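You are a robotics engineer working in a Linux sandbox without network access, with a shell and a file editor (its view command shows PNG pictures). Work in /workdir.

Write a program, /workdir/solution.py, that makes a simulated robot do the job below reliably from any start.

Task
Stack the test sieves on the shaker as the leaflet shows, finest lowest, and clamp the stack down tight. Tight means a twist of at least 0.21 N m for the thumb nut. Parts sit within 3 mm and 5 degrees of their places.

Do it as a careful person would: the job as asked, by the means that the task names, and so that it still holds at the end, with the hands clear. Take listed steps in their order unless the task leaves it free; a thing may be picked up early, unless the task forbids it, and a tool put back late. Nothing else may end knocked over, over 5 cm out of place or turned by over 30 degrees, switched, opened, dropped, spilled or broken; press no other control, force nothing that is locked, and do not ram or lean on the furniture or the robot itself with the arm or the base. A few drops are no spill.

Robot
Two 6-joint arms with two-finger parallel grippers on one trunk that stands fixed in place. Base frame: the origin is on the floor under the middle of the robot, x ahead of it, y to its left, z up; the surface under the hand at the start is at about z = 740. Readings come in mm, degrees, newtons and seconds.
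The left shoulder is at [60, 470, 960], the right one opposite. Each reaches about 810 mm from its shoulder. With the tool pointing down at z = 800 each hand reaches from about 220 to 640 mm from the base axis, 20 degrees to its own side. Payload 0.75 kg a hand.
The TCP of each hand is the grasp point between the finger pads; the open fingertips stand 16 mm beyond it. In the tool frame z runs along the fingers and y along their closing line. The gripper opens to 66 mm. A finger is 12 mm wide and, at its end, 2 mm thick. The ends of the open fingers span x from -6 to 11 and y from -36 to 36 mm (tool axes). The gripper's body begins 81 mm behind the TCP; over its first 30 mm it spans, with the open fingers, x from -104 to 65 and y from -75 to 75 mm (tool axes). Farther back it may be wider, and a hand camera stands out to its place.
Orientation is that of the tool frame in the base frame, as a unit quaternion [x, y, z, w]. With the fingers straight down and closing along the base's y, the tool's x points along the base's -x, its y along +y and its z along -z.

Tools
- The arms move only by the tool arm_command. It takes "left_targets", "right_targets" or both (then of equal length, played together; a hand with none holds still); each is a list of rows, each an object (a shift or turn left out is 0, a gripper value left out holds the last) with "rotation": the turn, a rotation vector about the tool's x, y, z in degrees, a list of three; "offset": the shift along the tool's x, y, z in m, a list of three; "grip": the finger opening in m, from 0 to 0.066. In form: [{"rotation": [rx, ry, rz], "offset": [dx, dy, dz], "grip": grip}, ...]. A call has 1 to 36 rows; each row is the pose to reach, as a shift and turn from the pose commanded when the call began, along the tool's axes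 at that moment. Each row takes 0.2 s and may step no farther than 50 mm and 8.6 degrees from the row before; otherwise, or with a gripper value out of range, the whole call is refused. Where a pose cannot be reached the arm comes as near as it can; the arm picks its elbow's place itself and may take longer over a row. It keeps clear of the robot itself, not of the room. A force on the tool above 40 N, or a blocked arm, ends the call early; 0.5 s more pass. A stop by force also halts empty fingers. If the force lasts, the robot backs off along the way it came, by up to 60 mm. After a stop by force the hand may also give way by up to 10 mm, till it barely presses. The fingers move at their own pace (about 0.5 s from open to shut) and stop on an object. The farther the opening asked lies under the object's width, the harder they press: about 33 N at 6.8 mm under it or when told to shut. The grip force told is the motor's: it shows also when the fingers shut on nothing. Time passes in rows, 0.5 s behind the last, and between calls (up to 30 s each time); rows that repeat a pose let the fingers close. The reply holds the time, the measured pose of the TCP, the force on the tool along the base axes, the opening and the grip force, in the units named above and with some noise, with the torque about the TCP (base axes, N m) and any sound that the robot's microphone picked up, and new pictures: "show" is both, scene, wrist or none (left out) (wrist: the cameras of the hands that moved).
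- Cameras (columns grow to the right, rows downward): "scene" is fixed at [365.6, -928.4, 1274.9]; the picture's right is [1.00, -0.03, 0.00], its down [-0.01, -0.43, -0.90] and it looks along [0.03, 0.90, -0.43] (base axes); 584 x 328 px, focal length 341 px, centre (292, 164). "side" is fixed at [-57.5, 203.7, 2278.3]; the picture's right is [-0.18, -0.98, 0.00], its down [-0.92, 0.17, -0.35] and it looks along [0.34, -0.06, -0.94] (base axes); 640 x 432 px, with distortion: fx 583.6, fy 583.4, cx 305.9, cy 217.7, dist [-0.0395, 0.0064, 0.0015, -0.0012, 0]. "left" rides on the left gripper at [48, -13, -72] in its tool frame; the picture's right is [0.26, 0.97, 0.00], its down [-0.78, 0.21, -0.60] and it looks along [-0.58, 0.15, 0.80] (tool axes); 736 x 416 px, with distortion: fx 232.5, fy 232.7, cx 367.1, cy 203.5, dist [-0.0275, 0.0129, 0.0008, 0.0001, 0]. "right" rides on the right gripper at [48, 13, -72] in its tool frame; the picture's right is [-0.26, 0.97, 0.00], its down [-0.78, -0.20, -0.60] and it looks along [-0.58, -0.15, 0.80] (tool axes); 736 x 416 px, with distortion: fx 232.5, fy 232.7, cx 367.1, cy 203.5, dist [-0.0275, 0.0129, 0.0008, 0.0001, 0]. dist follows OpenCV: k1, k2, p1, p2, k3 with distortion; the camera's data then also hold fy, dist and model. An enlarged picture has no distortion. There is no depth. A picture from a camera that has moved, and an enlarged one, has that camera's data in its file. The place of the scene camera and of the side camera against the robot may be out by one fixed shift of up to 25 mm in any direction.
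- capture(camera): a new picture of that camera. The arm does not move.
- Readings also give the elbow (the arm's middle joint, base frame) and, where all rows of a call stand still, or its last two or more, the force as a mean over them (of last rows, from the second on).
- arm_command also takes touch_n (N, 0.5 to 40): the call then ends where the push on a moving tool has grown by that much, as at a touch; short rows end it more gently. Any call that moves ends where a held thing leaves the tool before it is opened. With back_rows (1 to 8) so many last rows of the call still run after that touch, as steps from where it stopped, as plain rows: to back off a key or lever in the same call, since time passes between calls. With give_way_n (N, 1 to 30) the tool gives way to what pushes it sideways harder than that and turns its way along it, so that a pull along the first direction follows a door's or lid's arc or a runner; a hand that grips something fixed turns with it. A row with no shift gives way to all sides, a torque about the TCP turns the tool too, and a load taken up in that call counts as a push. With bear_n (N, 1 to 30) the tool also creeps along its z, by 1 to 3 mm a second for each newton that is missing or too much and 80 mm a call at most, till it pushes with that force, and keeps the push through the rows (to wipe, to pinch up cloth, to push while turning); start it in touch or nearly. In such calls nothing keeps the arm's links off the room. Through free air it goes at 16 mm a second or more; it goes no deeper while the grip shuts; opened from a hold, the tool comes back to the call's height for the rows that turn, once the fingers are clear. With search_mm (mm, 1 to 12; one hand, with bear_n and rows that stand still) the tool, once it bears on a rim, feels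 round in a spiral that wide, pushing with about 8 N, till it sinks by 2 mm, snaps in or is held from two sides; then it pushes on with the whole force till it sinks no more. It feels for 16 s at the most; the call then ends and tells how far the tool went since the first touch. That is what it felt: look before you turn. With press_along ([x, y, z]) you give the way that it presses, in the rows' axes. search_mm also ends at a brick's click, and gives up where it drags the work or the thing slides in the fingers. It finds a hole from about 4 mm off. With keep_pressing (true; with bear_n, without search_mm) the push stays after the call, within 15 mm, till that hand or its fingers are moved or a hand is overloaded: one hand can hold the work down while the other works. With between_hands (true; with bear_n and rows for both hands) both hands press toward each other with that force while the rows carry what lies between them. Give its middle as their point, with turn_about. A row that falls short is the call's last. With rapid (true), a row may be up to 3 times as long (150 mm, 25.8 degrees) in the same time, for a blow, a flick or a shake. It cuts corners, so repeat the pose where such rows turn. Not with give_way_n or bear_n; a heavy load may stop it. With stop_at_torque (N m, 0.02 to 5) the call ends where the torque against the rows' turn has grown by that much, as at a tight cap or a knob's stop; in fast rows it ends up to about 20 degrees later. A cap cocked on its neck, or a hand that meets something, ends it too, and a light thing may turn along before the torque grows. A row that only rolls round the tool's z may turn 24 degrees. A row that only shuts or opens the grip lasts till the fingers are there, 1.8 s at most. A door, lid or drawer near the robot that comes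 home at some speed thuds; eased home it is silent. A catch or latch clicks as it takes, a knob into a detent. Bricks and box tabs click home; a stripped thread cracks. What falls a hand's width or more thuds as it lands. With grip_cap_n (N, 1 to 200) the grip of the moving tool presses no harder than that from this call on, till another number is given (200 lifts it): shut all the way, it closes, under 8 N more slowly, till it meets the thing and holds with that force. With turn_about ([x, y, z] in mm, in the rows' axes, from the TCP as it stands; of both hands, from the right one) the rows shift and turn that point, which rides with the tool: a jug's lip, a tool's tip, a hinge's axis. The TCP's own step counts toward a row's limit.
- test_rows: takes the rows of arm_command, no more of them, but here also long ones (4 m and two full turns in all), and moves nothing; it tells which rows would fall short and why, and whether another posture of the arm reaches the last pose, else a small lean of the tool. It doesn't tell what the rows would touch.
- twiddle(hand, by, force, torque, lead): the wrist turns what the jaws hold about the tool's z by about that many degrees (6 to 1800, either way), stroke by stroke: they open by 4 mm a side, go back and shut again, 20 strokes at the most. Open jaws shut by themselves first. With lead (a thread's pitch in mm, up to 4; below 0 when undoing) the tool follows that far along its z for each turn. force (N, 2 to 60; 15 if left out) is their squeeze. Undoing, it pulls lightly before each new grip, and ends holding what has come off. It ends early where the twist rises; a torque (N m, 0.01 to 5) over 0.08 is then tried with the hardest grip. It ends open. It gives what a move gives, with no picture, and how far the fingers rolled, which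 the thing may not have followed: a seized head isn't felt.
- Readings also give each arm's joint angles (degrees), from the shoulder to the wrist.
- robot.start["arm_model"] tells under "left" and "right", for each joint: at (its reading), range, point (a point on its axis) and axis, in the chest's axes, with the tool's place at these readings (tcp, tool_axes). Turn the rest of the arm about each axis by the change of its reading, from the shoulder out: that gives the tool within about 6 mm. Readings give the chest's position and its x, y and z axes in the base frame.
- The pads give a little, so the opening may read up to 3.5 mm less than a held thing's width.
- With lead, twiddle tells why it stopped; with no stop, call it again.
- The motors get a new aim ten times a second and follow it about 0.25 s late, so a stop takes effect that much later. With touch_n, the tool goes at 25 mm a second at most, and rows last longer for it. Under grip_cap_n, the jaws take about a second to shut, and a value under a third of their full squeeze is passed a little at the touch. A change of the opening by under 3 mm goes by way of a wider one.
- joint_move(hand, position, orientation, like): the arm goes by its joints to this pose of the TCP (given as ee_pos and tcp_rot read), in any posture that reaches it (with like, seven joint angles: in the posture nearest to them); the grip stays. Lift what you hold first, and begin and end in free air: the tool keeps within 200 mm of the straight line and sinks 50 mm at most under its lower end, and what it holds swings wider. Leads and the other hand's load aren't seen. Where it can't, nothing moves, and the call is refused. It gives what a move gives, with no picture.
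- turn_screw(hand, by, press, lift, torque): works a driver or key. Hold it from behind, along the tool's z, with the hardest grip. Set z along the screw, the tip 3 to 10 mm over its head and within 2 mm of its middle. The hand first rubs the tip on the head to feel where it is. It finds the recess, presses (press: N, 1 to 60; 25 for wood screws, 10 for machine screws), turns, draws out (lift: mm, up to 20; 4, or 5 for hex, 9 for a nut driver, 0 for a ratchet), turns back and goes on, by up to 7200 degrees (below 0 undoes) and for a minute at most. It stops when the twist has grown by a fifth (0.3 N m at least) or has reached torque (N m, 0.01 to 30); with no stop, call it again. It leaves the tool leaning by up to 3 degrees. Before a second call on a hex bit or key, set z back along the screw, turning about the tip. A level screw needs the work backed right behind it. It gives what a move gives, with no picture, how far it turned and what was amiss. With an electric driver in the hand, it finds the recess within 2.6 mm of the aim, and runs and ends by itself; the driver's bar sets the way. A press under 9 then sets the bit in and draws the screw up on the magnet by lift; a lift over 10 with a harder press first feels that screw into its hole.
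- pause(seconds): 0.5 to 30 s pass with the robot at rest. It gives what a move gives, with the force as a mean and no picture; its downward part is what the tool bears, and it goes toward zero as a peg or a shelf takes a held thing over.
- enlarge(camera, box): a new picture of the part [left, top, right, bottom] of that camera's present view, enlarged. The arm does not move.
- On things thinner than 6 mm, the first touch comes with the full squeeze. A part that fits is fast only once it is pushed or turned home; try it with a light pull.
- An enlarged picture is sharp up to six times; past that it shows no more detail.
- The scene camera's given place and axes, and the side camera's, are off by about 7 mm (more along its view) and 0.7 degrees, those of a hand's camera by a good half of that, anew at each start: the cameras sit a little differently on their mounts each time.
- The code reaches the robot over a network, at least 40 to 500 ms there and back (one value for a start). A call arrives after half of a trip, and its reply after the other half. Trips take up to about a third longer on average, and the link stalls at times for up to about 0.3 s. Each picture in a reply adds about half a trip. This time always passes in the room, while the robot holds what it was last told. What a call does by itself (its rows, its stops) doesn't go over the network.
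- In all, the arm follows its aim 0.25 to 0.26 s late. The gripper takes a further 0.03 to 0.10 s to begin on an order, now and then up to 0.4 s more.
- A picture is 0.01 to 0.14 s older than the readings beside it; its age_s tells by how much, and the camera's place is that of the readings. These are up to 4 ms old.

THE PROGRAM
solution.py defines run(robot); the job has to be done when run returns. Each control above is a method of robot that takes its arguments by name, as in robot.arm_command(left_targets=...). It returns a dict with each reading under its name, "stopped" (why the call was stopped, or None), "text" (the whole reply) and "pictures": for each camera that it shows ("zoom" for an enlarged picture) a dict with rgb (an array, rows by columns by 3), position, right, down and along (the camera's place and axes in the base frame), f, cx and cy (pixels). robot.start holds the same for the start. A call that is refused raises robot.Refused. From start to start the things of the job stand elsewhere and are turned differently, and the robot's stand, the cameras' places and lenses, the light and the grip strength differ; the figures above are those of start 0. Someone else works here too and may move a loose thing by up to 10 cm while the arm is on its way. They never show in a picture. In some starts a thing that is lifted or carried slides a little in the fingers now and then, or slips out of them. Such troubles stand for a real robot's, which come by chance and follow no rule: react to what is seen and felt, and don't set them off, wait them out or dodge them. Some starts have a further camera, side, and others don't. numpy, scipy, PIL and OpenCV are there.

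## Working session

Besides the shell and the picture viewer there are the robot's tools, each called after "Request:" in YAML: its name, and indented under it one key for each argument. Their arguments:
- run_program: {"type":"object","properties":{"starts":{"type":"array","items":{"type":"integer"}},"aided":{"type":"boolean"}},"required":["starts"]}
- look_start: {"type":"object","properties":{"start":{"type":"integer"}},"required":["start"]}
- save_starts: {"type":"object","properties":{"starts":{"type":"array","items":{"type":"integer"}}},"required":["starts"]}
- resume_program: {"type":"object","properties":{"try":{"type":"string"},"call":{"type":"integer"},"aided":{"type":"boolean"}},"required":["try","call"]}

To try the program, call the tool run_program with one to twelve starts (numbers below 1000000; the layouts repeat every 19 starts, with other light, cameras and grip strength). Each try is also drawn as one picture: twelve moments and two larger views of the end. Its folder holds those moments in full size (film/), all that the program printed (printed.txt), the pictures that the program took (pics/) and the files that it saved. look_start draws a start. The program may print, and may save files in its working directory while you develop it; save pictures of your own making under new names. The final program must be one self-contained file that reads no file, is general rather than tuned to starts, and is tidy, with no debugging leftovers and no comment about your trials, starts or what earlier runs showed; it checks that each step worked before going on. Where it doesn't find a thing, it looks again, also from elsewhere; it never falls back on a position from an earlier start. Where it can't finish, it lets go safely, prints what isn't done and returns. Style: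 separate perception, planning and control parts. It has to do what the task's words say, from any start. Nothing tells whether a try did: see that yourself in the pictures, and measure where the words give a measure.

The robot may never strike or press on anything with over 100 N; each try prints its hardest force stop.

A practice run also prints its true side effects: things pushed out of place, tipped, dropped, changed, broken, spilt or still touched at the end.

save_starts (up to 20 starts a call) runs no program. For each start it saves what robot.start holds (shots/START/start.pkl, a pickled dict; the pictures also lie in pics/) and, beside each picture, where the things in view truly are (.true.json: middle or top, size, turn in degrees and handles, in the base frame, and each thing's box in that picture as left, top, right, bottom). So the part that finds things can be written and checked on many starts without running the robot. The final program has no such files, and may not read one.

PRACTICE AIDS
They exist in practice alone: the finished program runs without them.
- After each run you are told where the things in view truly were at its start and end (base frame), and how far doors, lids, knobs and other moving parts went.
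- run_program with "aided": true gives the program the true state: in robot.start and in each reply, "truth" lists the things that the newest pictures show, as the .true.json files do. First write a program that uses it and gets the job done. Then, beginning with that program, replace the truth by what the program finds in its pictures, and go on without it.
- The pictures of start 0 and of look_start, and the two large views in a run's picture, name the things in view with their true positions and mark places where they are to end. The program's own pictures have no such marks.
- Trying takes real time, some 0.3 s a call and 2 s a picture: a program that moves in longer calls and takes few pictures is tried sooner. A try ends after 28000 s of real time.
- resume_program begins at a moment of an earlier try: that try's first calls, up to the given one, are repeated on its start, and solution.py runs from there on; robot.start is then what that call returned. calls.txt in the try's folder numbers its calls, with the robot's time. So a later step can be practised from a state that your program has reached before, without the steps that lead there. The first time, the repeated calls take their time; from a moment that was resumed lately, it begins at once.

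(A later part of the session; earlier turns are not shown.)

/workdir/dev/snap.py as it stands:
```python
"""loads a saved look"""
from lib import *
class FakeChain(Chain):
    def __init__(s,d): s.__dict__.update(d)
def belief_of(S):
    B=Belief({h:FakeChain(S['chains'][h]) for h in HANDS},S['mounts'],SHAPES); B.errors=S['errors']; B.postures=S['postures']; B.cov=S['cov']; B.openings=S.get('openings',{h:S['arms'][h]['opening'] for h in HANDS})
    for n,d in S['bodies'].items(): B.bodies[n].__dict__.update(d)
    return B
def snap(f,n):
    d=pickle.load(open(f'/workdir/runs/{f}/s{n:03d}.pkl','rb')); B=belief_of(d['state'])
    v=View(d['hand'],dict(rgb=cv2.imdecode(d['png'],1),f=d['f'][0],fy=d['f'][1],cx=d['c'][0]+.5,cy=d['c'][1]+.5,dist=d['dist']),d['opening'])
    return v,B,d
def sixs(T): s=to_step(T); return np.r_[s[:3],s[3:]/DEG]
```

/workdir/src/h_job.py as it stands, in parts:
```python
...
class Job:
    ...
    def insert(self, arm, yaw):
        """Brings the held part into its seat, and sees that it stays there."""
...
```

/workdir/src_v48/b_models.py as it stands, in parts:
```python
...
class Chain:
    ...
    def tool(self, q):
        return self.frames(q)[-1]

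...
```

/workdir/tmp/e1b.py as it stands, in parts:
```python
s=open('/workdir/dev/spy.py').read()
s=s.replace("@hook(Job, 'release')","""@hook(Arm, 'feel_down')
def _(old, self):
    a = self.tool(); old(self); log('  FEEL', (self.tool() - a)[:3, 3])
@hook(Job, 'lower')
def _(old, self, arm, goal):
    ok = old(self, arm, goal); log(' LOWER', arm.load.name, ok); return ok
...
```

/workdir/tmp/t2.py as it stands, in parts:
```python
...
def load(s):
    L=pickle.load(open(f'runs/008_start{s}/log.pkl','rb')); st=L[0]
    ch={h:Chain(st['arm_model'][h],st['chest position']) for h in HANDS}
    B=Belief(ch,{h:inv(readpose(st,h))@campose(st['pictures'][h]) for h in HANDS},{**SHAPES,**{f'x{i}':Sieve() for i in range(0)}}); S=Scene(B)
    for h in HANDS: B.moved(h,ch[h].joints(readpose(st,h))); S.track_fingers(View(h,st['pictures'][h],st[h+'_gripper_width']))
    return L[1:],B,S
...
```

```bash
cd /workdir; P="MOVE|HOOK|DRAG|DROP|DRIFT|FALLEN|TROUBLE|REFUSED|LOWER|rests|set_down| pick |END|Error"; echo == 1003; grep -nE "$P" runs/049_start1003/log.txt | sed -n '/MOVE cover/,$p' | cut -c1-165 | head -70; echo == 124; grep -nE "$P" runs/049_start124/log.txt | sed -n '/DROP yoke/,$p' | cut -c1-165 | head -60
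```

```text
== 1003
542:[431 546s] MOVE cover  left twist 0 lean 16 spin 75 turn -120 cost 1.9 None 0.2s
543:[431 546s]  pick cover left
553:[445 569s] DROP cover from [ -0.15  -1.63 215.8 ]
554:[445 569s] TROUBLE Stopped('injected')
560:[450 576s]  FALLEN cover [536.46  91.63 942.73] tilt 1 0.63
563:[452 580s] MOVE cover  left twist 0 lean 24 spin 300 turn 30 cost 2.7 None 0.1s
564:[452 580s]  pick cover left
589:[472 599s]  LOWER cover True
594:[476 602s]  rests True [-0.38 -0.64  0.3   0.12  0.03  0.  ]
596:[476 602s] MOVE yoke  right twist 0 lean 0 spin 1 turn 89 cost 4.7 [351.55 -95.37] 2.8s
597:[476 602s]  pick yoke right
607:[486 618s]  set_down right 
615:[494 630s]  rests True [-0.69 -0.38 -0.01 -0.    0.    0.1 ]
616:[494 630s] MOVE yoke  left twist 0 lean 35 spin 270 turn -0 cost 3.1 None 0.0s
617:[494 630s]  pick yoke left
677:[521 666s]  LOWER yoke True
681:[524 669s]  rests True [-0.28  0.06  0.25  1.22  0.39 -0.18]
698:[530 684s]  DRIFT 1.5 [-1.09 -1.02]
699:[530 684s]  pick yoke left
709:[544 704s] DROP yoke from [  1.36  -0.16 231.6 ]
710:[544 704s] TROUBLE Stopped('injected')
715:[549 714s]  FALLEN yoke [537.24  92.51 963.19] tilt 1 0.63
718:[551 720s]  pick yoke left
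730:[564 734s]  set_down left 
735:[569 742s] TROUBLE in recover Trouble('something lies under the yoke')
736:[569 742s] TROUBLE Trouble('something lies under the yoke')
739:[571 744s]  set_down left 
744:[576 752s] TROUBLE in recover Stopped('the left arm stopped: stopped (left hand): the force on the tool passed its limit at 47 N (the readings are from after the
751:[581 764s] TROUBLE Stopped('the left arm stopped: stopped in row 9 (left hand): the held thing left the tool; the commanded pose is now the measured one')
757:[584 774s]  FALLEN yoke [328.02 113.1  746.63] tilt 2 0.63
761:[586 780s]  pick yoke left
779:[597 790s]  set_down left 
788:[602 795s] TROUBLE in recover Trouble('something lies under the yoke')
789:[602 795s] TROUBLE Trouble('something lies under the yoke')
793:[604 797s]  set_down left 
802:[609 802s] TROUBLE in recover Trouble('something lies under the yoke')
806:[611 804s]  set_down left 
815:[616 810s] TROUBLE in recover Trouble('something lies under the yoke')
819:[618 812s]  set_down left 
828:[623 818s] TROUBLE in recover Trouble('something lies under the yoke')
832:[625 820s]  set_down left 
841:[630 828s] TROUBLE in recover Trouble('something lies under the yoke')
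845:[632 830s]  set_down left 
854:[637 838s] TROUBLE in recover Trouble('something lies under the yoke')
858:[639 840s]  set_down left 
872:[647 848s]  rests True [-1.26 -0.58 -0.    0.    0.02 -0.4 ]
877:[649 854s] END cpu 175
== 124
616:[443 612s] DROP yoke from [  1.1    1.29 228.71]
617:[443 612s] TROUBLE Stopped('injected')
622:[448 626s]  FALLEN yoke [596.34 147.54 962.73] tilt 1 0.63
625:[450 633s]  pick yoke left
636:[461 645s]  set_down left 
644:[469 658s]  rests True [-0.97 -1.12 -0.    0.   -0.    0.28]
646:[469 658s] MOVE cover  left twist 0 lean 24 spin 330 turn 1 cost 2.6 None 0.1s
647:[469 658s]  pick cover left
672:[490 682s]  LOWER cover True
677:[493 685s]  rests True [-0.25 -0.28 -0.2  -0.06  0.02  0.  ]
679:[493 685s] MOVE yoke  left twist 0 lean -46 spin 120 turn -30 cost 9.3 None 0.0s
680:[493 685s]  pick yoke left
755:[526 726s]  LOWER yoke True
759:[529 728s]  rests True [ 0.36 -0.34 -0.14 -0.2   0.38 -0.03]
776:[535 747s]  DRIFT 1.5 [-1.53 -0.19]
778:[535 747s] MOVE second nut  left twist 0 lean 36 spin 0 turn -44 cost 3.5 None 0.1s
779:[535 747s]  pick second nut left
808:[554 778s] DROP second nut from [  2.74 -76.32 252.21]
809:[554 778s] TROUBLE Stopped('injected')
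818:[562 792s]  FALLEN second nut [474.77 173.13 768.13] tilt 19 0.63
821:[564 797s] MOVE second nut  left twist 0 lean 36 spin 15 turn -44 cost 4.0 None 0.2s
822:[564 797s]  pick second nut left
993:[619 850s] TROUBLE Stopped('the left arm stopped: stopped (left hand): the held thing left the tool; the commanded pose is now the measured one')
1000:[626 861s]  FALLEN second nut [593.87  63.94 985.62] tilt 1 0.63
1004:[629 870s] MOVE second nut  left twist 0 lean 42 spin 315 turn 1 cost 3.9 None 0.0s
1005:[629 870s]  pick second nut left
1051:[647 894s] TROUBLE Stopped('the left arm stopped: stopped (left hand): the held thing left the tool; the commanded pose is now the measured one')
1058:[654 904s]  FALLEN second nut [593.49  64.83 985.8 ] tilt 1 0.63
1062:[657 913s] MOVE second nut  left twist 0 lean 42 spin 330 turn -14 cost 3.8 None 0.0s
1063:[657 913s]  pick second nut left
1076:[670 931s] TROUBLE Stopped('the left arm stopped: stopped in row 5 (left hand): the held thing left the tool; the commanded pose is now the measured one')
1082:[676 937s]  FALLEN second nut [594.22  64.58 985.29] tilt 1 0.63
1086:[679 946s] MOVE second nut  left twist 0 lean 42 spin 315 turn 1 cost 3.8 None 0.0s
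1087:[679 946s]  pick second nut left
1134:[699 972s] TROUBLE Stopped('the left arm stopped: stopped (left hand): the held thing left the tool; the commanded pose is now the measured one')
1141:[706 983s]  FALLEN second nut [593.21  64.6  985.7 ] tilt 1 0.63
1145:[709 992s] MOVE second nut  left twist 0 lean 42 spin 330 turn -14 cost 3.9 None 0.0s
1146:[709 992s]  pick second nut left
1192:[727 1016s] TROUBLE Stopped('the left arm stopped: stopped (left hand): the held thing left the tool; the commanded pose is now the measured one')
1199:[734 1026s]  FALLEN second nut [593.02  64.3  985.61] tilt 1 0.63
1203:[737 1035s] MOVE second nut  left twist 0 lean 42 spin 330 turn -14 cost 3.7 None 0.0s
1204:[737 1035s]  pick second nut left
1250:[755 1060s] TROUBLE Stopped('the left arm stopped: stopped (left hand): the held thing left the tool; the commanded pose is now the measured one')
1257:[762 1071s]  FALLEN second nut [592.28  64.42 985.71] tilt 1 0.63
1261:[765 1080s] MOVE second nut  left twist 0 lean 42 spin 330 turn -14 cost 3.7 None 0.0s
1262:[765 1080s]  pick second nut left
1308:[783 1104s] TROUBLE Stopped('the left arm stopped: stopped (left hand): the held thing left the tool; the commanded pose is now the measured one')
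1312:[789 1115s] END cpu 190
```

```bash
cd /workdir; grep -n -B24 -A6 -m1 "passed its limit" runs/049_start116/log.txt | cut -c1-190; echo == 131; grep -nE "DROP|DRIFT|FALLEN|TROUBLE" runs/049_start131/log.txt | cut -c1-165;  echo == 128; grep -nE "DROP|DRIFT|FALLEN|TROUBLE" runs/049_start128/log.txt | cut -c1-165
```

```text
54-[35 74s]   dock [ 0.46  1.18 -0.98  0.47  0.57  0.19] -> [1.37 0.58 0.15 0.39 0.33 0.19]
55-[37 76s]   dock [1.37 0.58 0.15 0.39 0.33 0.19] -> [1.21 0.77 0.79 0.32 0.25 0.35]
56-[39 79s]   dock [1.21 0.77 0.79 0.32 0.25 0.35] -> [1.1  0.62 0.5  0.26 0.02 0.86]
57-[40 79s]   look 11 left [244.  59. 686. 308.]
58-[40 79s]     track pan OK sup 0.88 sh 0.51 sc 0.61 [ 0.43  0.23 -0.93  1.06  1.42  0.01]
59-[40 79s]     track shaker OK sup 0.91 sh 0.12 sc 0.67 [ 0.01 -0.26 -0.05  0.01  0.04 -0.06]
60-[42 82s]   dock [-0.59  0.78  1.56 -1.05  0.91  1.2 ] -> [ 3.07  1.61  0.05 -0.31  0.11  0.83]
61-[44 85s]   dock [ 3.07  1.61  0.05 -0.31  0.11  0.83] -> [ 4.31  2.6   0.08 -0.12 -0.38  0.69]
62-[46 87s]   dock [ 4.31  2.6   0.08 -0.12 -0.38  0.69] -> [ 3.17  4.32 -0.87 -0.18 -0.28  1.52]
63-[48 89s]   dock [ 3.17  4.32 -0.87 -0.18 -0.28  1.52] -> [3.09 5.56 0.35 0.34 0.13 0.98]
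64-[50 92s]   dock [3.09 5.56 0.35 0.34 0.13 0.98] -> [ 2.68  3.65 -0.03 -0.48  0.25  0.84]
65-[51 92s]   look 12 left [244.  58. 686. 307.]
66-[51 92s]     track pan OK sup 0.83 sh 0.52 sc 0.61 [-0.36  0.1   0.18 -0.46 -0.98  0.19]
67-[51 92s]     track shaker OK sup 0.92 sh 0.13 sc 0.72 [ 0.23 -0.27 -0.11  0.02  0.22  0.02]
68-[53 95s]   dock [ 1.55  3.78  0.25  0.43 -0.01  0.43] -> [ 2.8   2.14 -0.85  0.33 -0.31  0.96]
69-[55 97s]   dock [ 2.8   2.14 -0.85  0.33 -0.31  0.96] -> [ 1.91  1.71 -0.68  0.14  0.16  0.7 ]
70-[57 99s]   dock [ 1.91  1.71 -0.68  0.14  0.16  0.7 ] -> [ 2.02  0.88 -1.26 -0.17 -0.01  0.96]
71-[59 102s]   dock [ 2.02  0.88 -1.26 -0.17 -0.01  0.96] -> [ 2.93  1.85 -0.05  0.22 -0.1   0.3 ]
72-[61 104s]   dock [ 2.93  1.85 -0.05  0.22 -0.1   0.3 ] -> [ 2.96  1.84 -0.6   0.   -0.34  0.81]
73-[62 104s]   look 13 left [244.  58. 686. 307.]
74-[62 104s]     track pan OK sup 0.84 sh 0.52 sc 0.63 [-0.04  0.01  0.22 -0.25 -0.41 -0.04]
75-[62 104s]     track shaker OK sup 0.91 sh 0.13 sc 0.71 [ 0.17 -0.22  0.05  0.03  0.06 -0.03]
76-[64 107s]   dock [ 2.01  2.13 -0.32  0.4  -0.49  0.82] -> [ 0.42  1.06 -0.81 -0.12  0.23  1.11]
77-[66 110s]   dock [ 0.42  1.06 -0.81 -0.12  0.23  1.11] -> [ 3.41  1.6  -0.35  0.03 -0.28  0.15]
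78:[68 112s]    REPLY joint_move stopped (left hand): the force on the tool passed its limit at 46 N (the readings are from after the stop); the commanded pose is now the measured one ['stop
79-[68 112s] TROUBLE Stopped('the left arm stopped: stopped (left hand): the force on the tool passed its limit at 46 N (the readings are from after the stop); the commanded pose is now the 
80-[69 114s]    REPLY joint_move None ['stops so far: 1, the hardest at 46 N']
81-[70 114s]   look 14 left [244.  58. 686. 308.]
82-[70 114s]     track pan OK sup 0.79 sh 0.52 sc 0.61 [-0.03 -0.06  0.2  -0.19 -0.1  -0.03]
83-[71 116s]    REPLY arm_command None ['stops so far: 1, the hardest at 46 N']
84-[71 116s]  set_down left 
== 131
324:[249 443s] DROP orange from [  1.96   0.62 160.99]
325:[249 443s] TROUBLE Stopped('injected')
332:[254 456s]  FALLEN orange [542.33  90.75 888.79] tilt 0 0.63
510:[395 690s] DROP cover from [  1.46   0.24 217.36]
511:[395 690s] TROUBLE Stopped('injected')
517:[400 698s]  FALLEN cover [540.83  91.7  942.71] tilt 1 0.63
781:[577 989s]  DRIFT 1.6 [-0.42  1.51]
792:[591 1016s] DROP yoke from [ -1.58   0.65 231.86]
793:[591 1016s] TROUBLE Stopped('injected')
818:[616 1094s]  FALLEN yoke [724.89 279.01 749.89] tilt 33 0.63
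821:[618 1102s] TROUBLE Trouble('the yoke is not where it was')
845:[640 1180s]  FALLEN yoke [720.37 243.3  749.71] tilt 33 0.63
848:[642 1188s] TROUBLE Trouble('the yoke cannot be taken off')
876:[668 1278s]  FALLEN yoke [738.36 278.87 739.91] tilt 30 0.63
879:[670 1287s] TROUBLE Trouble('the yoke cannot be taken off')
883:[672 1297s]  FALLEN yoke [544.66  88.63 962.79] tilt 1 0.63
1043:[760 1440s]  DRIFT 1.5 [-0.94  1.13]
== 128
46:[21 43s] TROUBLE Trouble('no free way for the arm')
204:[153 259s] DROP green from [  1.89   1.43 130.23]
205:[153 259s] TROUBLE Stopped('injected')
212:[158 273s]  FALLEN green [539.17 188.11 851.57] tilt 1 0.63
459:[348 567s] DROP cover from [  1.11   0.94 217.3 ]
460:[348 567s] TROUBLE Stopped('injected')
466:[353 576s]  FALLEN cover [539.66 186.34 945.46] tilt 6 0.63
503:[385 616s] TROUBLE Trouble('the cover does not sit in its place')
508:[387 622s]  FALLEN cover [544.71 185.97 945.52] tilt 6 0.63
558:[427 679s] TROUBLE Stopped('the right arm stopped: stopped in row 8 (right hand): the held thing left the tool; the commanded pose is now the measured one')
564:[433 692s]  FALLEN yoke [ 458.97 -267.66  749.08] tilt 0 0.63
671:[493 802s]  DRIFT 0.7 [0.4  0.57]
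682:[507 826s] DROP yoke from [  1.56  -1.15 233.09]
683:[507 826s] TROUBLE Stopped('injected')
688:[512 838s]  FALLEN yoke [542.36 186.16 962.82] tilt 1 0.63
720:[540 882s] TROUBLE Trouble('the cover is not where it was')
725:[542 888s]  FALLEN cover [537.63 188.49 945.89] tilt 15 0.63
871:[624 1006s]  DRIFT 0.9 [0.9  0.16]
886:[635 1028s] TROUBLE Stopped('the left arm stopped: stopped in row 9 (left hand): the held thing left the tool; the commanded pose is now the measured one')
892:[641 1036s]  FALLEN first nut [422.3   70.75 748.1 ] tilt 16 0.63
```

```bash
cd /workdir; sed -n '716,760p' runs/049_start1003/log.txt | cut -c1-170; cat > tmp/mon.py <<'E'
import sys,cv2,numpy as np
ims=[]
for a in sys.argv[2:]:
    f,ns=a.split(':')
    for n in ns.split(','):
        im=cv2.resize(cv2.imread('/workdir/runs/%s/o%03d.jpg'%(f,int(n))),(490,277)); ims.append(im)
k=int(sys.argv[1]); ims+=[ims[0]*0]*(-len(ims)%k)
cv2.imwrite('/workdir/tmp/v.png',np.vstack([np.hstack(ims[i:i+k]) for i in range(0,len(ims),k)]))
E
```

```text
[551 720s]   look 140 left [ 88.   0. 530. 250.]
[551 720s]     track yoke OK sup 0.99 sh 0.93 sc 0.81 [-0.51  0.84  0.89  0.38 -1.13  0.7 ]
[551 720s]  pick yoke left
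[553 725s]   look 141 left [294.   0. 736. 250.]
[553 725s]     track yoke OK sup 0.97 sh 0.63 sc 0.80 [-1.25  0.12 -0.    0.28  0.37 -0.02]
[555 727s]   dock [  0.68  -1.38 -22.76  -0.57  -0.4   -0.24] -> [-1.76 -0.86 -4.14  0.14  0.73  0.26]
[556 727s]   look 142 left [294.   0. 736. 250.]
[556 727s]     track yoke OK sup 0.99 sh 0.66 sc 0.79 [-0.8   0.07 -1.43  0.4   0.04  0.02]
[558 728s]   dock [-0.66  0.21 -5.33  0.19  0.86  0.28] -> [-0.23 -0.77 -0.5   0.03  0.59  0.16]
[559 729s]   sink 17.5 [-0.29  0.64  1.74 -0.04 -0.06  0.07] F [ 2.7  -2.2   3.    0.09  0.07  0.05] w 43.8
[562 731s]   look 143 left [267.   0. 736. 265.]
[562 731s]     track yoke OK sup 0.98 sh 0.34 sc 0.85 [ 0.19 -1.09  1.77  0.76 -0.52  0.17]
[563 731s]   look 144 left [265.   0. 736. 266.]
[563 731s]     track yoke OK sup 0.98 sh 0.35 sc 0.82 [-0.33 -0.02  0.03  0.06  0.   -0.  ]
[564 734s]  set_down left 
[566 739s]   look 145 left [264.   0. 736. 267.]
[566 739s]     track yoke OK sup 0.96 sh 0.35 sc 0.86 [ 0.   -0.05 -0.03  0.16 -0.02 -0.07]
[568 741s]   dock [  0.3    1.42 -19.39   0.39   0.13   0.26] -> [ -6.91   7.17 -17.46   1.9    0.67  -0.17]
[569 742s]   sink 28.0 [ -4.39   6.45 -14.23   1.4    0.92  -0.53] F [-8.2   6.9  33.9  -0.02  0.7  -0.15] w 23.4
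[569 742s] TROUBLE in recover Trouble('something lies under the yoke')
[569 742s] TROUBLE Trouble('something lies under the yoke')
[570 742s]   look 146 left [265.   0. 736. 266.]
[570 742s]     track yoke OK sup 0.76 sh 0.51 sc 0.40 [ -0.9    0.94   3.47  -2.22 -18.76   2.61]
[571 744s]  set_down left 
[573 749s]   look 147 left None
[573 749s]     track yoke OK sup 0.74 sh 0.49 sc 0.35 [6.06 0.49 5.79 0.37 2.85 0.05]
[575 751s]   dock [  2.81  -6.76 -22.79   2.69  -0.39  -0.29] -> [ -8.54   3.67 -12.97   1.87   1.09  -0.23]
[576 752s]    REPLY joint_move stopped (left hand): the force on the tool passed its limit at 47 N (the readings are from after the stop); the commanded pose is now the m
[576 752s] TROUBLE in recover Stopped('the left arm stopped: stopped (left hand): the force on the tool passed its limit at 47 N (the readings are from after the stop); t
[577 753s]    REPLY joint_move None ['stops so far: 1, the hardest at 47 N']
[578 753s]   look 148 left None
[578 753s]     track yoke FAIL sup 0.57 sh 0.32 sc 0.41 [ 3.47  1.62  9.39 -4.81  7.13 -1.06]
[579 755s]    REPLY arm_command None ['stops so far: 1, the hardest at 47 N']
[580 756s]    REPLY arm_command None ['stops so far: 1, the hardest at 47 N']
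[581 764s]    REPLY arm_command stopped in row 9 (left hand): the held thing left the tool; the commanded pose is now the measured one ['stops so far: 1, the hardest at 4
[581 764s] TROUBLE Stopped('the left arm stopped: stopped in row 9 (left hand): the held thing left the tool; the commanded pose is now the measured one')
[582 770s]    REPLY joint_move None ['stops so far: 1, the hardest at 47 N']
[583 774s]    REPLY arm_command None ['stops so far: 1, the hardest at 47 N']
[584 774s]   look 149 left [160   0 576 235]
[584 774s]     track shaker FAIL sup 0.00 sh 0.00 sc -inf [ 0.  0.  0.  0. -0. -0.]
[584 774s]     adopt yoke [328.23 113.15 753.62] sc 0.83
[584 774s]  FALLEN yoke [328.02 113.1  746.63] tilt 2 0.63
[585 780s]    REPLY arm_command None ['stops so far: 1, the hardest at 47 N']
[586 780s]   look 150 left [156.   0. 598. 250.]
[586 780s]     track yoke OK sup 1.00 sh 0.39 sc 0.80 [-0.29 -2.67 -1.59 -0.48 -0.26  0.37]
```

```bash
cd /workdir; sed -n '808,850p' runs/049_start124/log.txt | cut -c1-150; echo ...; sed -n '975,1052p' runs/049_start124/log.txt | grep -v "track" | cut -c1-150; echo == 116; sed -n '28,54p' runs/049_start116/log.txt | cut -c1-150
```

```text
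[554 778s] DROP second nut from [  2.74 -76.32 252.21]
[554 778s] TROUBLE Stopped('injected')
[555 778s]   look 153 left [151.  50. 593. 299.]
[557 782s]  stack second nut
[557 782s]  park right
[560 788s]   look 154 left [160   0 576 235]
[560 788s]     track shaker OK sup 0.95 sh 0.22 sc 0.79 [-0.62  0.41  0.02  0.05  0.07  0.02]
[562 792s]   look 155 left [160   0 576 235]
[562 792s]     track shaker OK sup 0.97 sh 0.43 sc 0.78 [ 0.49 -0.18  0.3  -0.1  -0.06  0.08]
[562 792s]     adopt second nut [477.49 174.03 776.66] sc 0.66
[562 792s]  FALLEN second nut [474.77 173.13 768.13] tilt 19 0.63
[564 797s]   look 156 left [188.  20. 505. 199.]
[564 797s]     track second nut OK sup 0.99 sh 1.00 sc 0.68 [ 10.64   5.29 -14.76   6.03 -15.58   0.03]
[564 797s] MOVE second nut  left twist 0 lean 36 spin 15 turn -44 cost 4.0 None 0.2s
[564 797s]  pick second nut left
[566 801s]   look 157 left [163.   0. 605. 250.]
[566 801s]     track second nut OK sup 0.98 sh 1.00 sc 0.73 [ 1.52 -0.62 -2.15  1.   -3.35 -0.02]
[568 803s]   dock [  1.81  -0.32 -28.73   0.92  -2.51  -0.12] -> [ 0.06 -0.37 -0.55 -0.21 -0.09  0.  ]
[569 803s]   look 158 left [156.   8. 598. 258.]
[569 803s]     track second nut OK sup 0.97 sh 1.00 sc 0.75 [ 0.49 -0.21 -0.55  0.09 -1.53  0.  ]
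[570 804s]   sink 18.2 [ 0.7  -0.26  0.99  0.16  0.15  0.2 ] F [0.4  0.5  2.7  0.07 0.06 0.01] w 49.8
[573 806s]   look 159 left [148.  49. 590. 299.]
[573 806s]     track second nut OK sup 1.00 sh 0.76 sc 0.83 [-0.6   0.99 -0.31  0.11 -0.62 -0.  ]
[573 806s]  insert left 
[574 812s]  watcher left 
[576 816s]   look 160 left [151.  49. 593. 299.]
[576 816s]     track second nut OK sup 0.96 sh 0.76 sc 0.78 [ 0.13  0.19 -0.26 -0.02 -0.04  0.  ]
[576 816s]     track shaker FAIL sup 0.00 sh 0.03 sc -inf [0. 0. 0. 0. 0. 0.]
[576 816s]     track black FAIL sup 0.00 sh 0.00 sc -inf [ 0. -0.  0. -0.  0. -0.]
[576 816s]     track cover FAIL sup 0.00 sh 0.00 sc -inf [-0.  0.  0. -0.  0.  0.]
[576 816s]     track yoke OK sup 0.93 sh 0.41 sc 0.74 [-0.21 -0.7  -0.36 -0.03  0.02  0.01]
[576 816s]     track stud OK sup 0.84 sh 0.53 sc 0.49 [ 0.08 -0.12 -0.07 -0.01 -0.01 -0.  ]
[576 816s]     track stud FAIL sup 0.00 sh 0.00 sc -inf [ 0. -0.  0. -0. -0. -0.]
[577 816s]   look 161 right [323. 216. 512. 323.]
[577 816s]     track shaker FAIL sup 0.00 sh 0.02 sc -inf [ 0.  0.  0. -0. -0. -0.]
[577 816s]     track black FAIL sup 0.00 sh 0.00 sc -inf [ 0.  0.  0. -0. -0. -0.]
[577 816s]     track cover FAIL sup 0.00 sh 0.00 sc -inf [ 0.  0. -0.  0. -0. -0.]
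[577 816s]     track yoke OK sup 0.91 sh 0.35 sc 0.57 [ 0.36  0.01  1.09 -0.2  -0.03  0.06]
[577 816s]     track stud OK sup 0.82 sh 0.53 sc 0.62 [ 0.05  0.14 -0.01  0.    0.    0.01]
[577 816s]     track stud FAIL sup 0.00 sh 0.00 sc -inf [-0.  0.  0.  0.  0. -0.]
[577 816s]     track second nut OK sup 0.94 sh 0.52 sc 0.71 [ 0.57 -0.01 -0.41  0.68 -0.55  0.  ]
[577 816s]  watcher left 
[579 820s]   look 162 left [151.  49. 593. 299.]
...
[615 847s]   dock [-0.07  0.72 -5.9   0.25  0.08  0.23] -> [-1.55  1.63 -5.49  0.74  1.12  0.34]
[616 847s]   look 176 left [147.  64. 589. 314.]
[617 847s]   look 177 right [322. 235. 512. 343.]
[619 850s]    REPLY joint_move stopped (left hand): the held thing left the tool; the commanded pose is now the measured one ['stopped (left hand): th
[619 850s] TROUBLE Stopped('the left arm stopped: stopped (left hand): the held thing left the tool; the commanded pose is now the measured one')
[621 851s]   look 178 left [153.  37. 595. 287.]
[623 853s]  stack second nut
[623 853s]  park right
[626 861s]   look 179 left [160   0 576 235]
[626 861s]     adopt second nut [593.89  64.16 994.61] sc 0.76
[626 861s]  FALLEN second nut [593.87  63.94 985.62] tilt 1 0.63
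[626 861s]  park left
[629 870s]   look 180 right [308.  65. 466. 155.]
[629 870s] MOVE second nut  left twist 0 lean 42 spin 315 turn 1 cost 3.9 None 0.0s
[629 870s]  pick second nut left
[629 870s]  park right
[632 878s]   look 181 left [168.   0. 609. 250.]
[634 880s]   dock [ -0.81   0.02 -26.15  -0.11  -0.06  -0.13] -> [-0.1   0.24  1.27  0.08 -0.05  0.05]
[635 880s]   look 182 left [160.   8. 601. 258.]
[636 881s]   sink 14.6 [ 0.31  0.81 -0.17  0.11 -0.13  0.27] F [ 0.9  -0.9   3.    0.06  0.07  0.06] w 49.8
[639 884s]   look 183 left [153.  46. 595. 296.]
[639 884s]  insert left 
[640 886s]  watcher left 
[642 890s]   look 184 left [154.  45. 595. 294.]
[643 890s]   look 185 right [326. 206. 505. 307.]
[643 890s]  watcher left 
[645 892s]   look 186 left [155.  30. 597. 279.]
[646 892s]   look 187 right [327. 211. 510. 314.]
[647 894s]    REPLY joint_move stopped (left hand): the held thing left the tool; the commanded pose is now the measured one ['stopped (left hand): th
[647 894s] TROUBLE Stopped('the left arm stopped: stopped (left hand): the held thing left the tool; the commanded pose is now the measured one')
[649 894s]   look 188 left [155.  30. 597. 279.]
== 116
[11 26s]  park left
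[14 34s]   look 5 right [160   0 576 235]
[14 34s]     track orange OK sup 0.89 sh 1.00 sc 0.74 [ 6.57 16.75  4.62  1.26 -0.46  0.57]
[14 34s]     adopt yoke [ 410.13 -278.51  754.  ] sc 0.87
[14 34s]  stack pan
[14 34s] MOVE pan  left twist 90 lean 0 spin 270 turn -91 cost 1.4 None 0.1s
[14 34s]  pick pan left
[14 34s]  park right
[17 43s]   look 6 left [237.  31. 640. 259.]
[17 43s]     track pan OK sup 0.88 sh 0.78 sc 0.58 [-1.52  0.42 -0.75  0.05 -0.19  0.  ]
[19 46s]   dock [ -1.19   1.4  -28.22   0.08  -0.35   0.08] -> [-0.58 -0.8  -0.43 -0.33  0.17  0.11]
[20 46s]   look 7 left [232.  36. 673. 285.]
[20 46s]     track pan OK sup 0.83 sh 0.74 sc 0.57 [ 0.08 -0.29  0.42  0.07 -0.03 -0.02]
[21 48s]   sink 16.3 [-0.26 -0.04 -0.59 -0.07  0.03 -0.23] F [ 1.9   0.4   2.3  -0.04  0.07 -0.05] w 20.3
[24 51s]   look 8 left [247.  52. 689. 301.]
[24 51s]     track pan OK sup 0.92 sh 0.52 sc 0.67 [ 3.17  0.51  0.46  0.4  -0.08 -1.96]
[24 51s]  insert left 
[26 63s]   look 9 left [245.  59. 686. 308.]
[26 63s]     track pan OK sup 0.87 sh 0.52 sc 0.66 [ 0.12 -0.08  0.03 -0.17  0.22 -0.06]
[26 63s]     track shaker OK sup 0.74 sh 0.12 sc 0.63 [ 0.2  -0.33  0.87  0.02 -0.04 -0.22]
[28 66s]   dock [  1.12  -1.13 -12.88  -0.51  -0.53   0.79] -> [ 2.    4.27 -1.37  0.55  0.28 -0.64]
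[29 66s]   look 10 left [244.  59. 686. 308.]
[29 66s]     track pan OK sup 0.80 sh 0.52 sc 0.61 [ 0.01  0.03 -0.09  0.09  0.12 -0.  ]
[29 66s]     track shaker OK sup 0.89 sh 0.13 sc 0.68 [-0.09 -0.36  0.05  0.02  0.09 -0.01]
[31 70s]   dock [ 1.37  2.55 -1.45  0.16  0.12 -0.69] -> [ 1.21  2.58 -3.4   0.39  0.46 -0.11]
[33 72s]   dock [ 1.21  2.58 -3.4   0.39  0.46 -0.11] -> [ 0.46  1.18 -0.98  0.47  0.57  0.19]
[35 74s]   dock [ 0.46  1.18 -0.98  0.47  0.57  0.19] -> [1.37 0.58 0.15 0.39 0.33 0.19]
```

```bash
cd /workdir; python tmp/mon.py 3 049_start1003:140,143,145,146,149,150 049_start124:176,177,187 049_start116:9,11,13; sed -n '1005,1052p' runs/049_start124/log.txt | grep -E "look|second nut|dock" | cut -c1-140;  sed -n '850,993p' runs/049_start124/log.txt | grep -E "dock|LOWER|sink|watcher" | cut -c1-140 | head -24
```

```text
[629 870s]  pick second nut left
[632 878s]   look 181 left [168.   0. 609. 250.]
[632 878s]     track second nut OK sup 0.98 sh 1.00 sc 0.78 [-1.69  1.62  2.69  0.29 -0.06 -0.  ]
[634 880s]   dock [ -0.81   0.02 -26.15  -0.11  -0.06  -0.13] -> [-0.1   0.24  1.27  0.08 -0.05  0.05]
[635 880s]   look 182 left [160.   8. 601. 258.]
[635 880s]     track second nut OK sup 0.98 sh 1.00 sc 0.81 [-1.17  0.87  0.68  0.05 -0.11  0.  ]
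[639 884s]   look 183 left [153.  46. 595. 296.]
[639 884s]     track second nut OK sup 0.96 sh 0.80 sc 0.79 [-0.02  0.08 -0.67 -1.49 -1.7   0.  ]
[642 890s]   look 184 left [154.  45. 595. 294.]
[642 890s]     track second nut OK sup 0.98 sh 0.86 sc 0.81 [ 1.95 -1.87 -7.63 -1.77 -1.7  -0.01]
[643 890s]   look 185 right [326. 206. 505. 307.]
[643 890s]     track second nut OK sup 0.95 sh 0.54 sc 0.72 [ 0.36 -0.13 -0.3  -0.08  0.1   0.01]
[645 892s]   look 186 left [155.  30. 597. 279.]
[645 892s]     track second nut OK sup 1.00 sh 0.86 sc 0.83 [ 0.24 -0.14 -0.12  0.01 -0.08 -0.02]
[646 892s]   look 187 right [327. 211. 510. 314.]
[646 892s]     track second nut OK sup 0.95 sh 0.56 sc 0.75 [-0.1   0.01 -0.07  0.01  0.1   0.  ]
[649 894s]   look 188 left [155.  30. 597. 279.]
[582 822s]   dock [ -0.62  -1.45 -10.92   0.11   0.06  -0.36] -> [-2.25  1.88 -8.46  0.39  1.19  0.26]
[586 825s]   dock [-0.43  2.5  -9.05 -2.51 -2.9   0.38] -> [ -1.86  -1.08 -10.1    0.43   0.56   0.02]
[590 828s]   dock [ -0.78  -0.17 -10.45   0.33   0.46   0.02] -> [-4.67 -2.27 -7.09  0.3   1.06 -0.12]
[594 830s]   dock [-3.1  -3.78 -8.14 -5.85 -7.72  0.21] -> [-4.91  0.97 -2.3   0.33  0.25  0.38]
[598 833s]   dock [-5.4   0.94  4.02 -5.37 -6.82  0.66] -> [ 0.91  0.15 25.7  -1.58 -2.69 -0.56]
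[598 833s]  watcher left 
[603 838s]   dock [ 0.61  1.62 14.88  5.25  2.67 -1.48] -> [ 1.69 -0.06  9.82 -0.25 -1.14  0.24]
[607 841s]   dock [ 0.88  0.16  7.17 -0.38 -1.02  0.16] -> [ 1.3  -0.08  7.08 -0.5  -0.67 -0.02]
[609 842s]   dock [ 1.3  -0.08  7.08 -0.5  -0.67 -0.02] -> [ 2.39 -0.98  3.1  -1.13 -1.45 -0.26]
[611 844s]   dock [ 2.39 -0.98  3.1  -1.13 -1.45 -0.26] -> [ 1.86 -0.61  2.96 -0.13 -0.28 -0.3 ]
[613 846s]   dock [ 1.86 -0.61  2.96 -0.13 -0.28 -0.3 ] -> [-0.07  0.72 -5.9   0.25  0.08  0.23]
[615 847s]   dock [-0.07  0.72 -5.9   0.25  0.08  0.23] -> [-1.55  1.63 -5.49  0.74  1.12  0.34]
```

View /workdir/tmp/v.png

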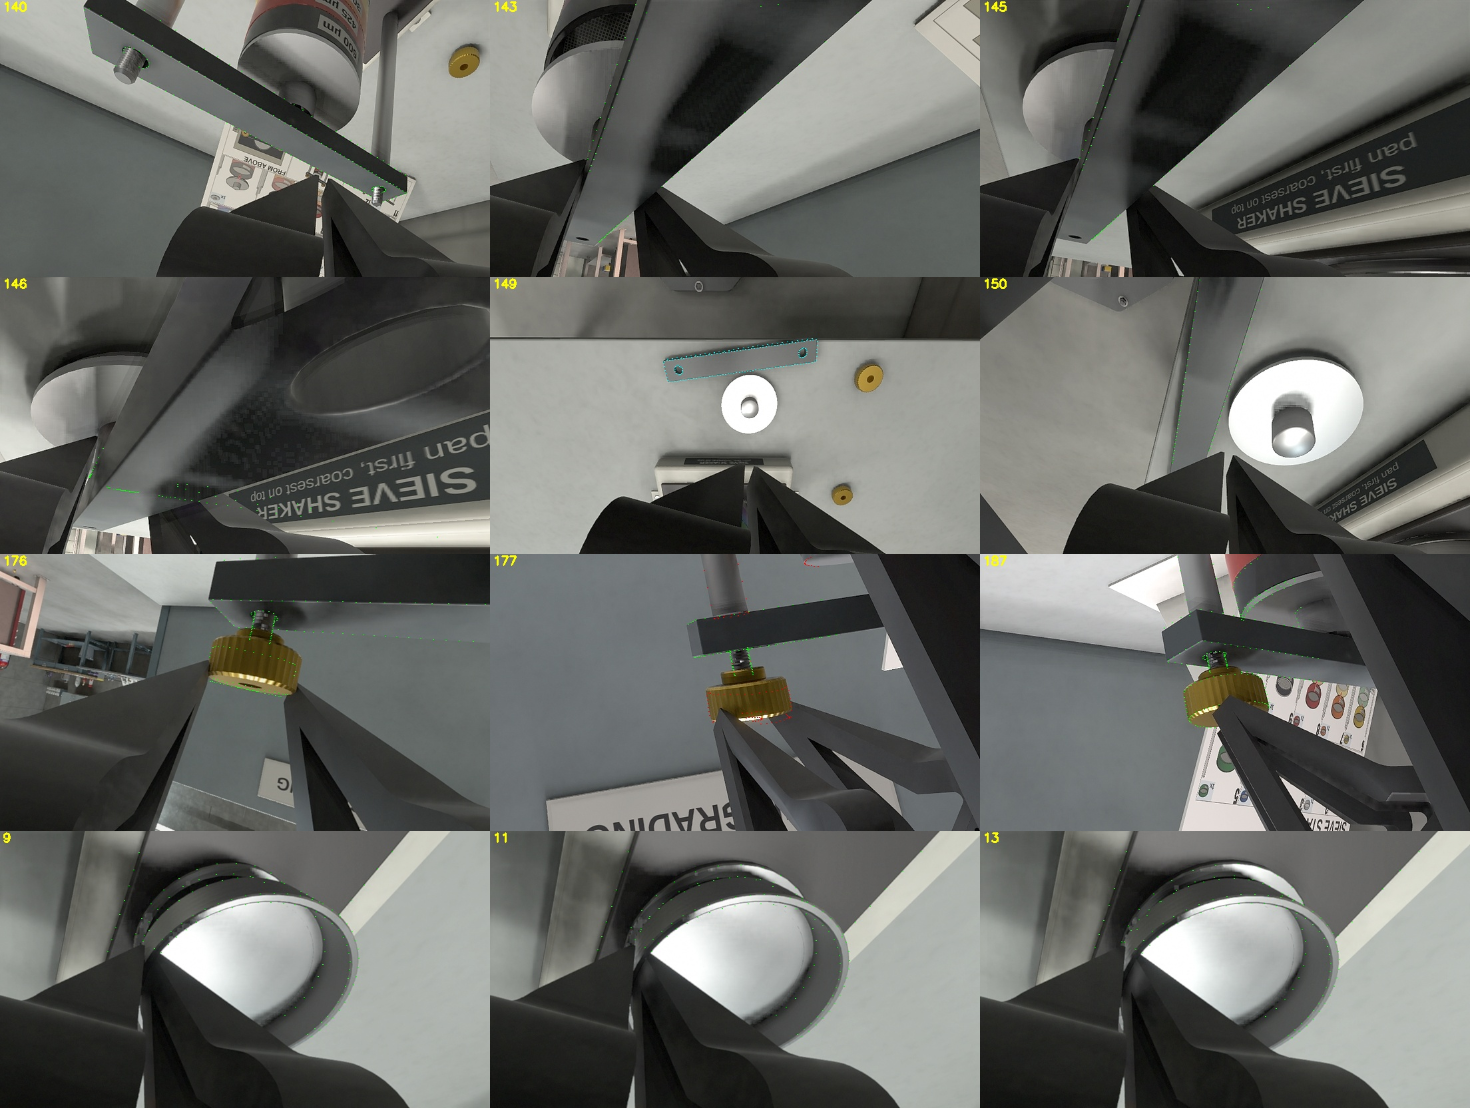

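```bash
cd /workdir; sed -n '793,884p' runs/049_start131/log.txt | grep -E "look|FALLEN|TROUBLE" | cut -c1-110 | awk '{printf "%s | ", $0} NR%3==0{print ""}'; cat > tmp/pq.py <<'E'
import pickle,glob,numpy as np,sys
sys.path.insert(0,'/workdir/dev')
from snap import *
D=[]
for f in sorted(glob.glob('/workdir/runs/047_*'))+sorted(glob.glob('/workdir/runs/046_*'))[:6]:
    for p in sorted(glob.glob(f+'/s[0-9]*.pkl')):
        d=pickle.load(open(p,'rb')); S=d['state']; h=d['hand']; a=S['arms'][h]; c=FakeChain(S['chains'][h])
        D.append((norm((c.tool(a['plan'])-c.tool(a['q']))[:3,3]),p[14:],a['load']))
A=np.array([x[0] for x in D]); print(len(A),np.percentile(A,[50,90,99,99.9,100])); print(sorted(D,key=lambda x:x[0])[-8:])
E
python tmp/pq.py
```

```text
[591 1016s] TROUBLE Stopped('injected') | [592 1016s]   look 157 left [264.   0. 736. 267.] | [596 1029s]   look 158 left [160   0 576 235] | 
[598 1035s]   look 159 left [160   0 576 235] | [600 1041s]   look 160 left [160   0 576 235] | [603 1052s]   look 161 right [160   0 576 235] | 
[606 1062s]   look 162 left [160   0 576 235] | [608 1068s]   look 163 left [160   0 576 235] | [610 1074s]   look 164 left [160   0 576 235] | 
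[613 1085s]   look 165 right [160   0 576 235] | [616 1094s]   look 166 left [160   0 576 235] | [616 1094s]  FALLEN yoke [724.89 279.01 749.89] tilt 33 0.63 | 
[618 1102s]   look 167 left [173.   0. 553. 215.] | [618 1102s] TROUBLE Trouble('the yoke is not where it was') | [620 1112s]   look 168 left [160   0 576 235] | 
[622 1118s]   look 169 left [160   0 576 235] | [624 1124s]   look 170 left [160   0 576 235] | [627 1135s]   look 171 right [160   0 576 235] | 
[630 1146s]   look 172 left [160   0 576 235] | [632 1152s]   look 173 left [160   0 576 235] | [634 1159s]   look 174 left [160   0 576 235] | 
[637 1171s]   look 175 right [160   0 576 235] | [640 1180s]   look 176 left [160   0 576 235] | [640 1180s]  FALLEN yoke [720.37 243.3  749.71] tilt 33 0.63 | 
[642 1188s]   look 177 left [171.   0. 613. 250.] | [642 1188s] TROUBLE Trouble('the yoke cannot be taken off') | [644 1199s]   look 178 left [160   0 576 235] | 
[646 1204s]   look 179 left [160   0 576 235] | [648 1211s]   look 180 left [160   0 576 235] | [651 1222s]   look 181 right [160   0 576 235] | 
[654 1232s]   look 182 left [160   0 576 235] | [656 1239s]   look 183 left [160   0 576 235] | [658 1245s]   look 184 left [160   0 576 235] | 
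[661 1256s]   look 185 right [160   0 576 235] | [664 1266s]   look 186 left [160   0 576 235] | [666 1272s]   look 187 left [160   0 576 235] | 
[668 1278s]   look 188 left [160   0 576 235] | [668 1278s]  FALLEN yoke [738.36 278.87 739.91] tilt 30 0.63 | [670 1287s]   look 189 left [220.  29. 497. 185.] | 
[670 1287s] TROUBLE Trouble('the yoke cannot be taken off') | [672 1297s]   look 190 left [160   0 576 235] | [672 1297s]  FALLEN yoke [544.66  88.63 962.79] tilt 1 0.63 | 
[674 1304s]   look 191 left [ 88.   0. 529. 250.] | 1572 [ 1.93  4.25  6.72  9.26 12.35]
[(np.float64(7.5790231560946975), '046_start124/s122.pkl', 'yoke'), (np.float64(7.938649616874166), '046_start125/s107.pkl', 'yoke'), (np.float64(8.209996061515128), '047_start126/s097.pkl', 'yoke'), (np.float64(8.47258601455191), '046_start128/s112.pkl', None), (np.float64(8.475463796613393), '046_start125/s059.pkl', 'orange'), (np.float64(9.020599371829936), '046_start125/s102.pkl', None), (np.float64(9.568233829120627), '047_start127/s064.pkl', None), (np.float64(12.353483608188428), '046_start128/s061.pkl', 'orange')]
```

```bash
cd /workdir; python tmp/mon.py 3 049_start131:157,158,168,190,166,177 049_start124:153,154,155,162,166,179
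```

```text
(no output)
```

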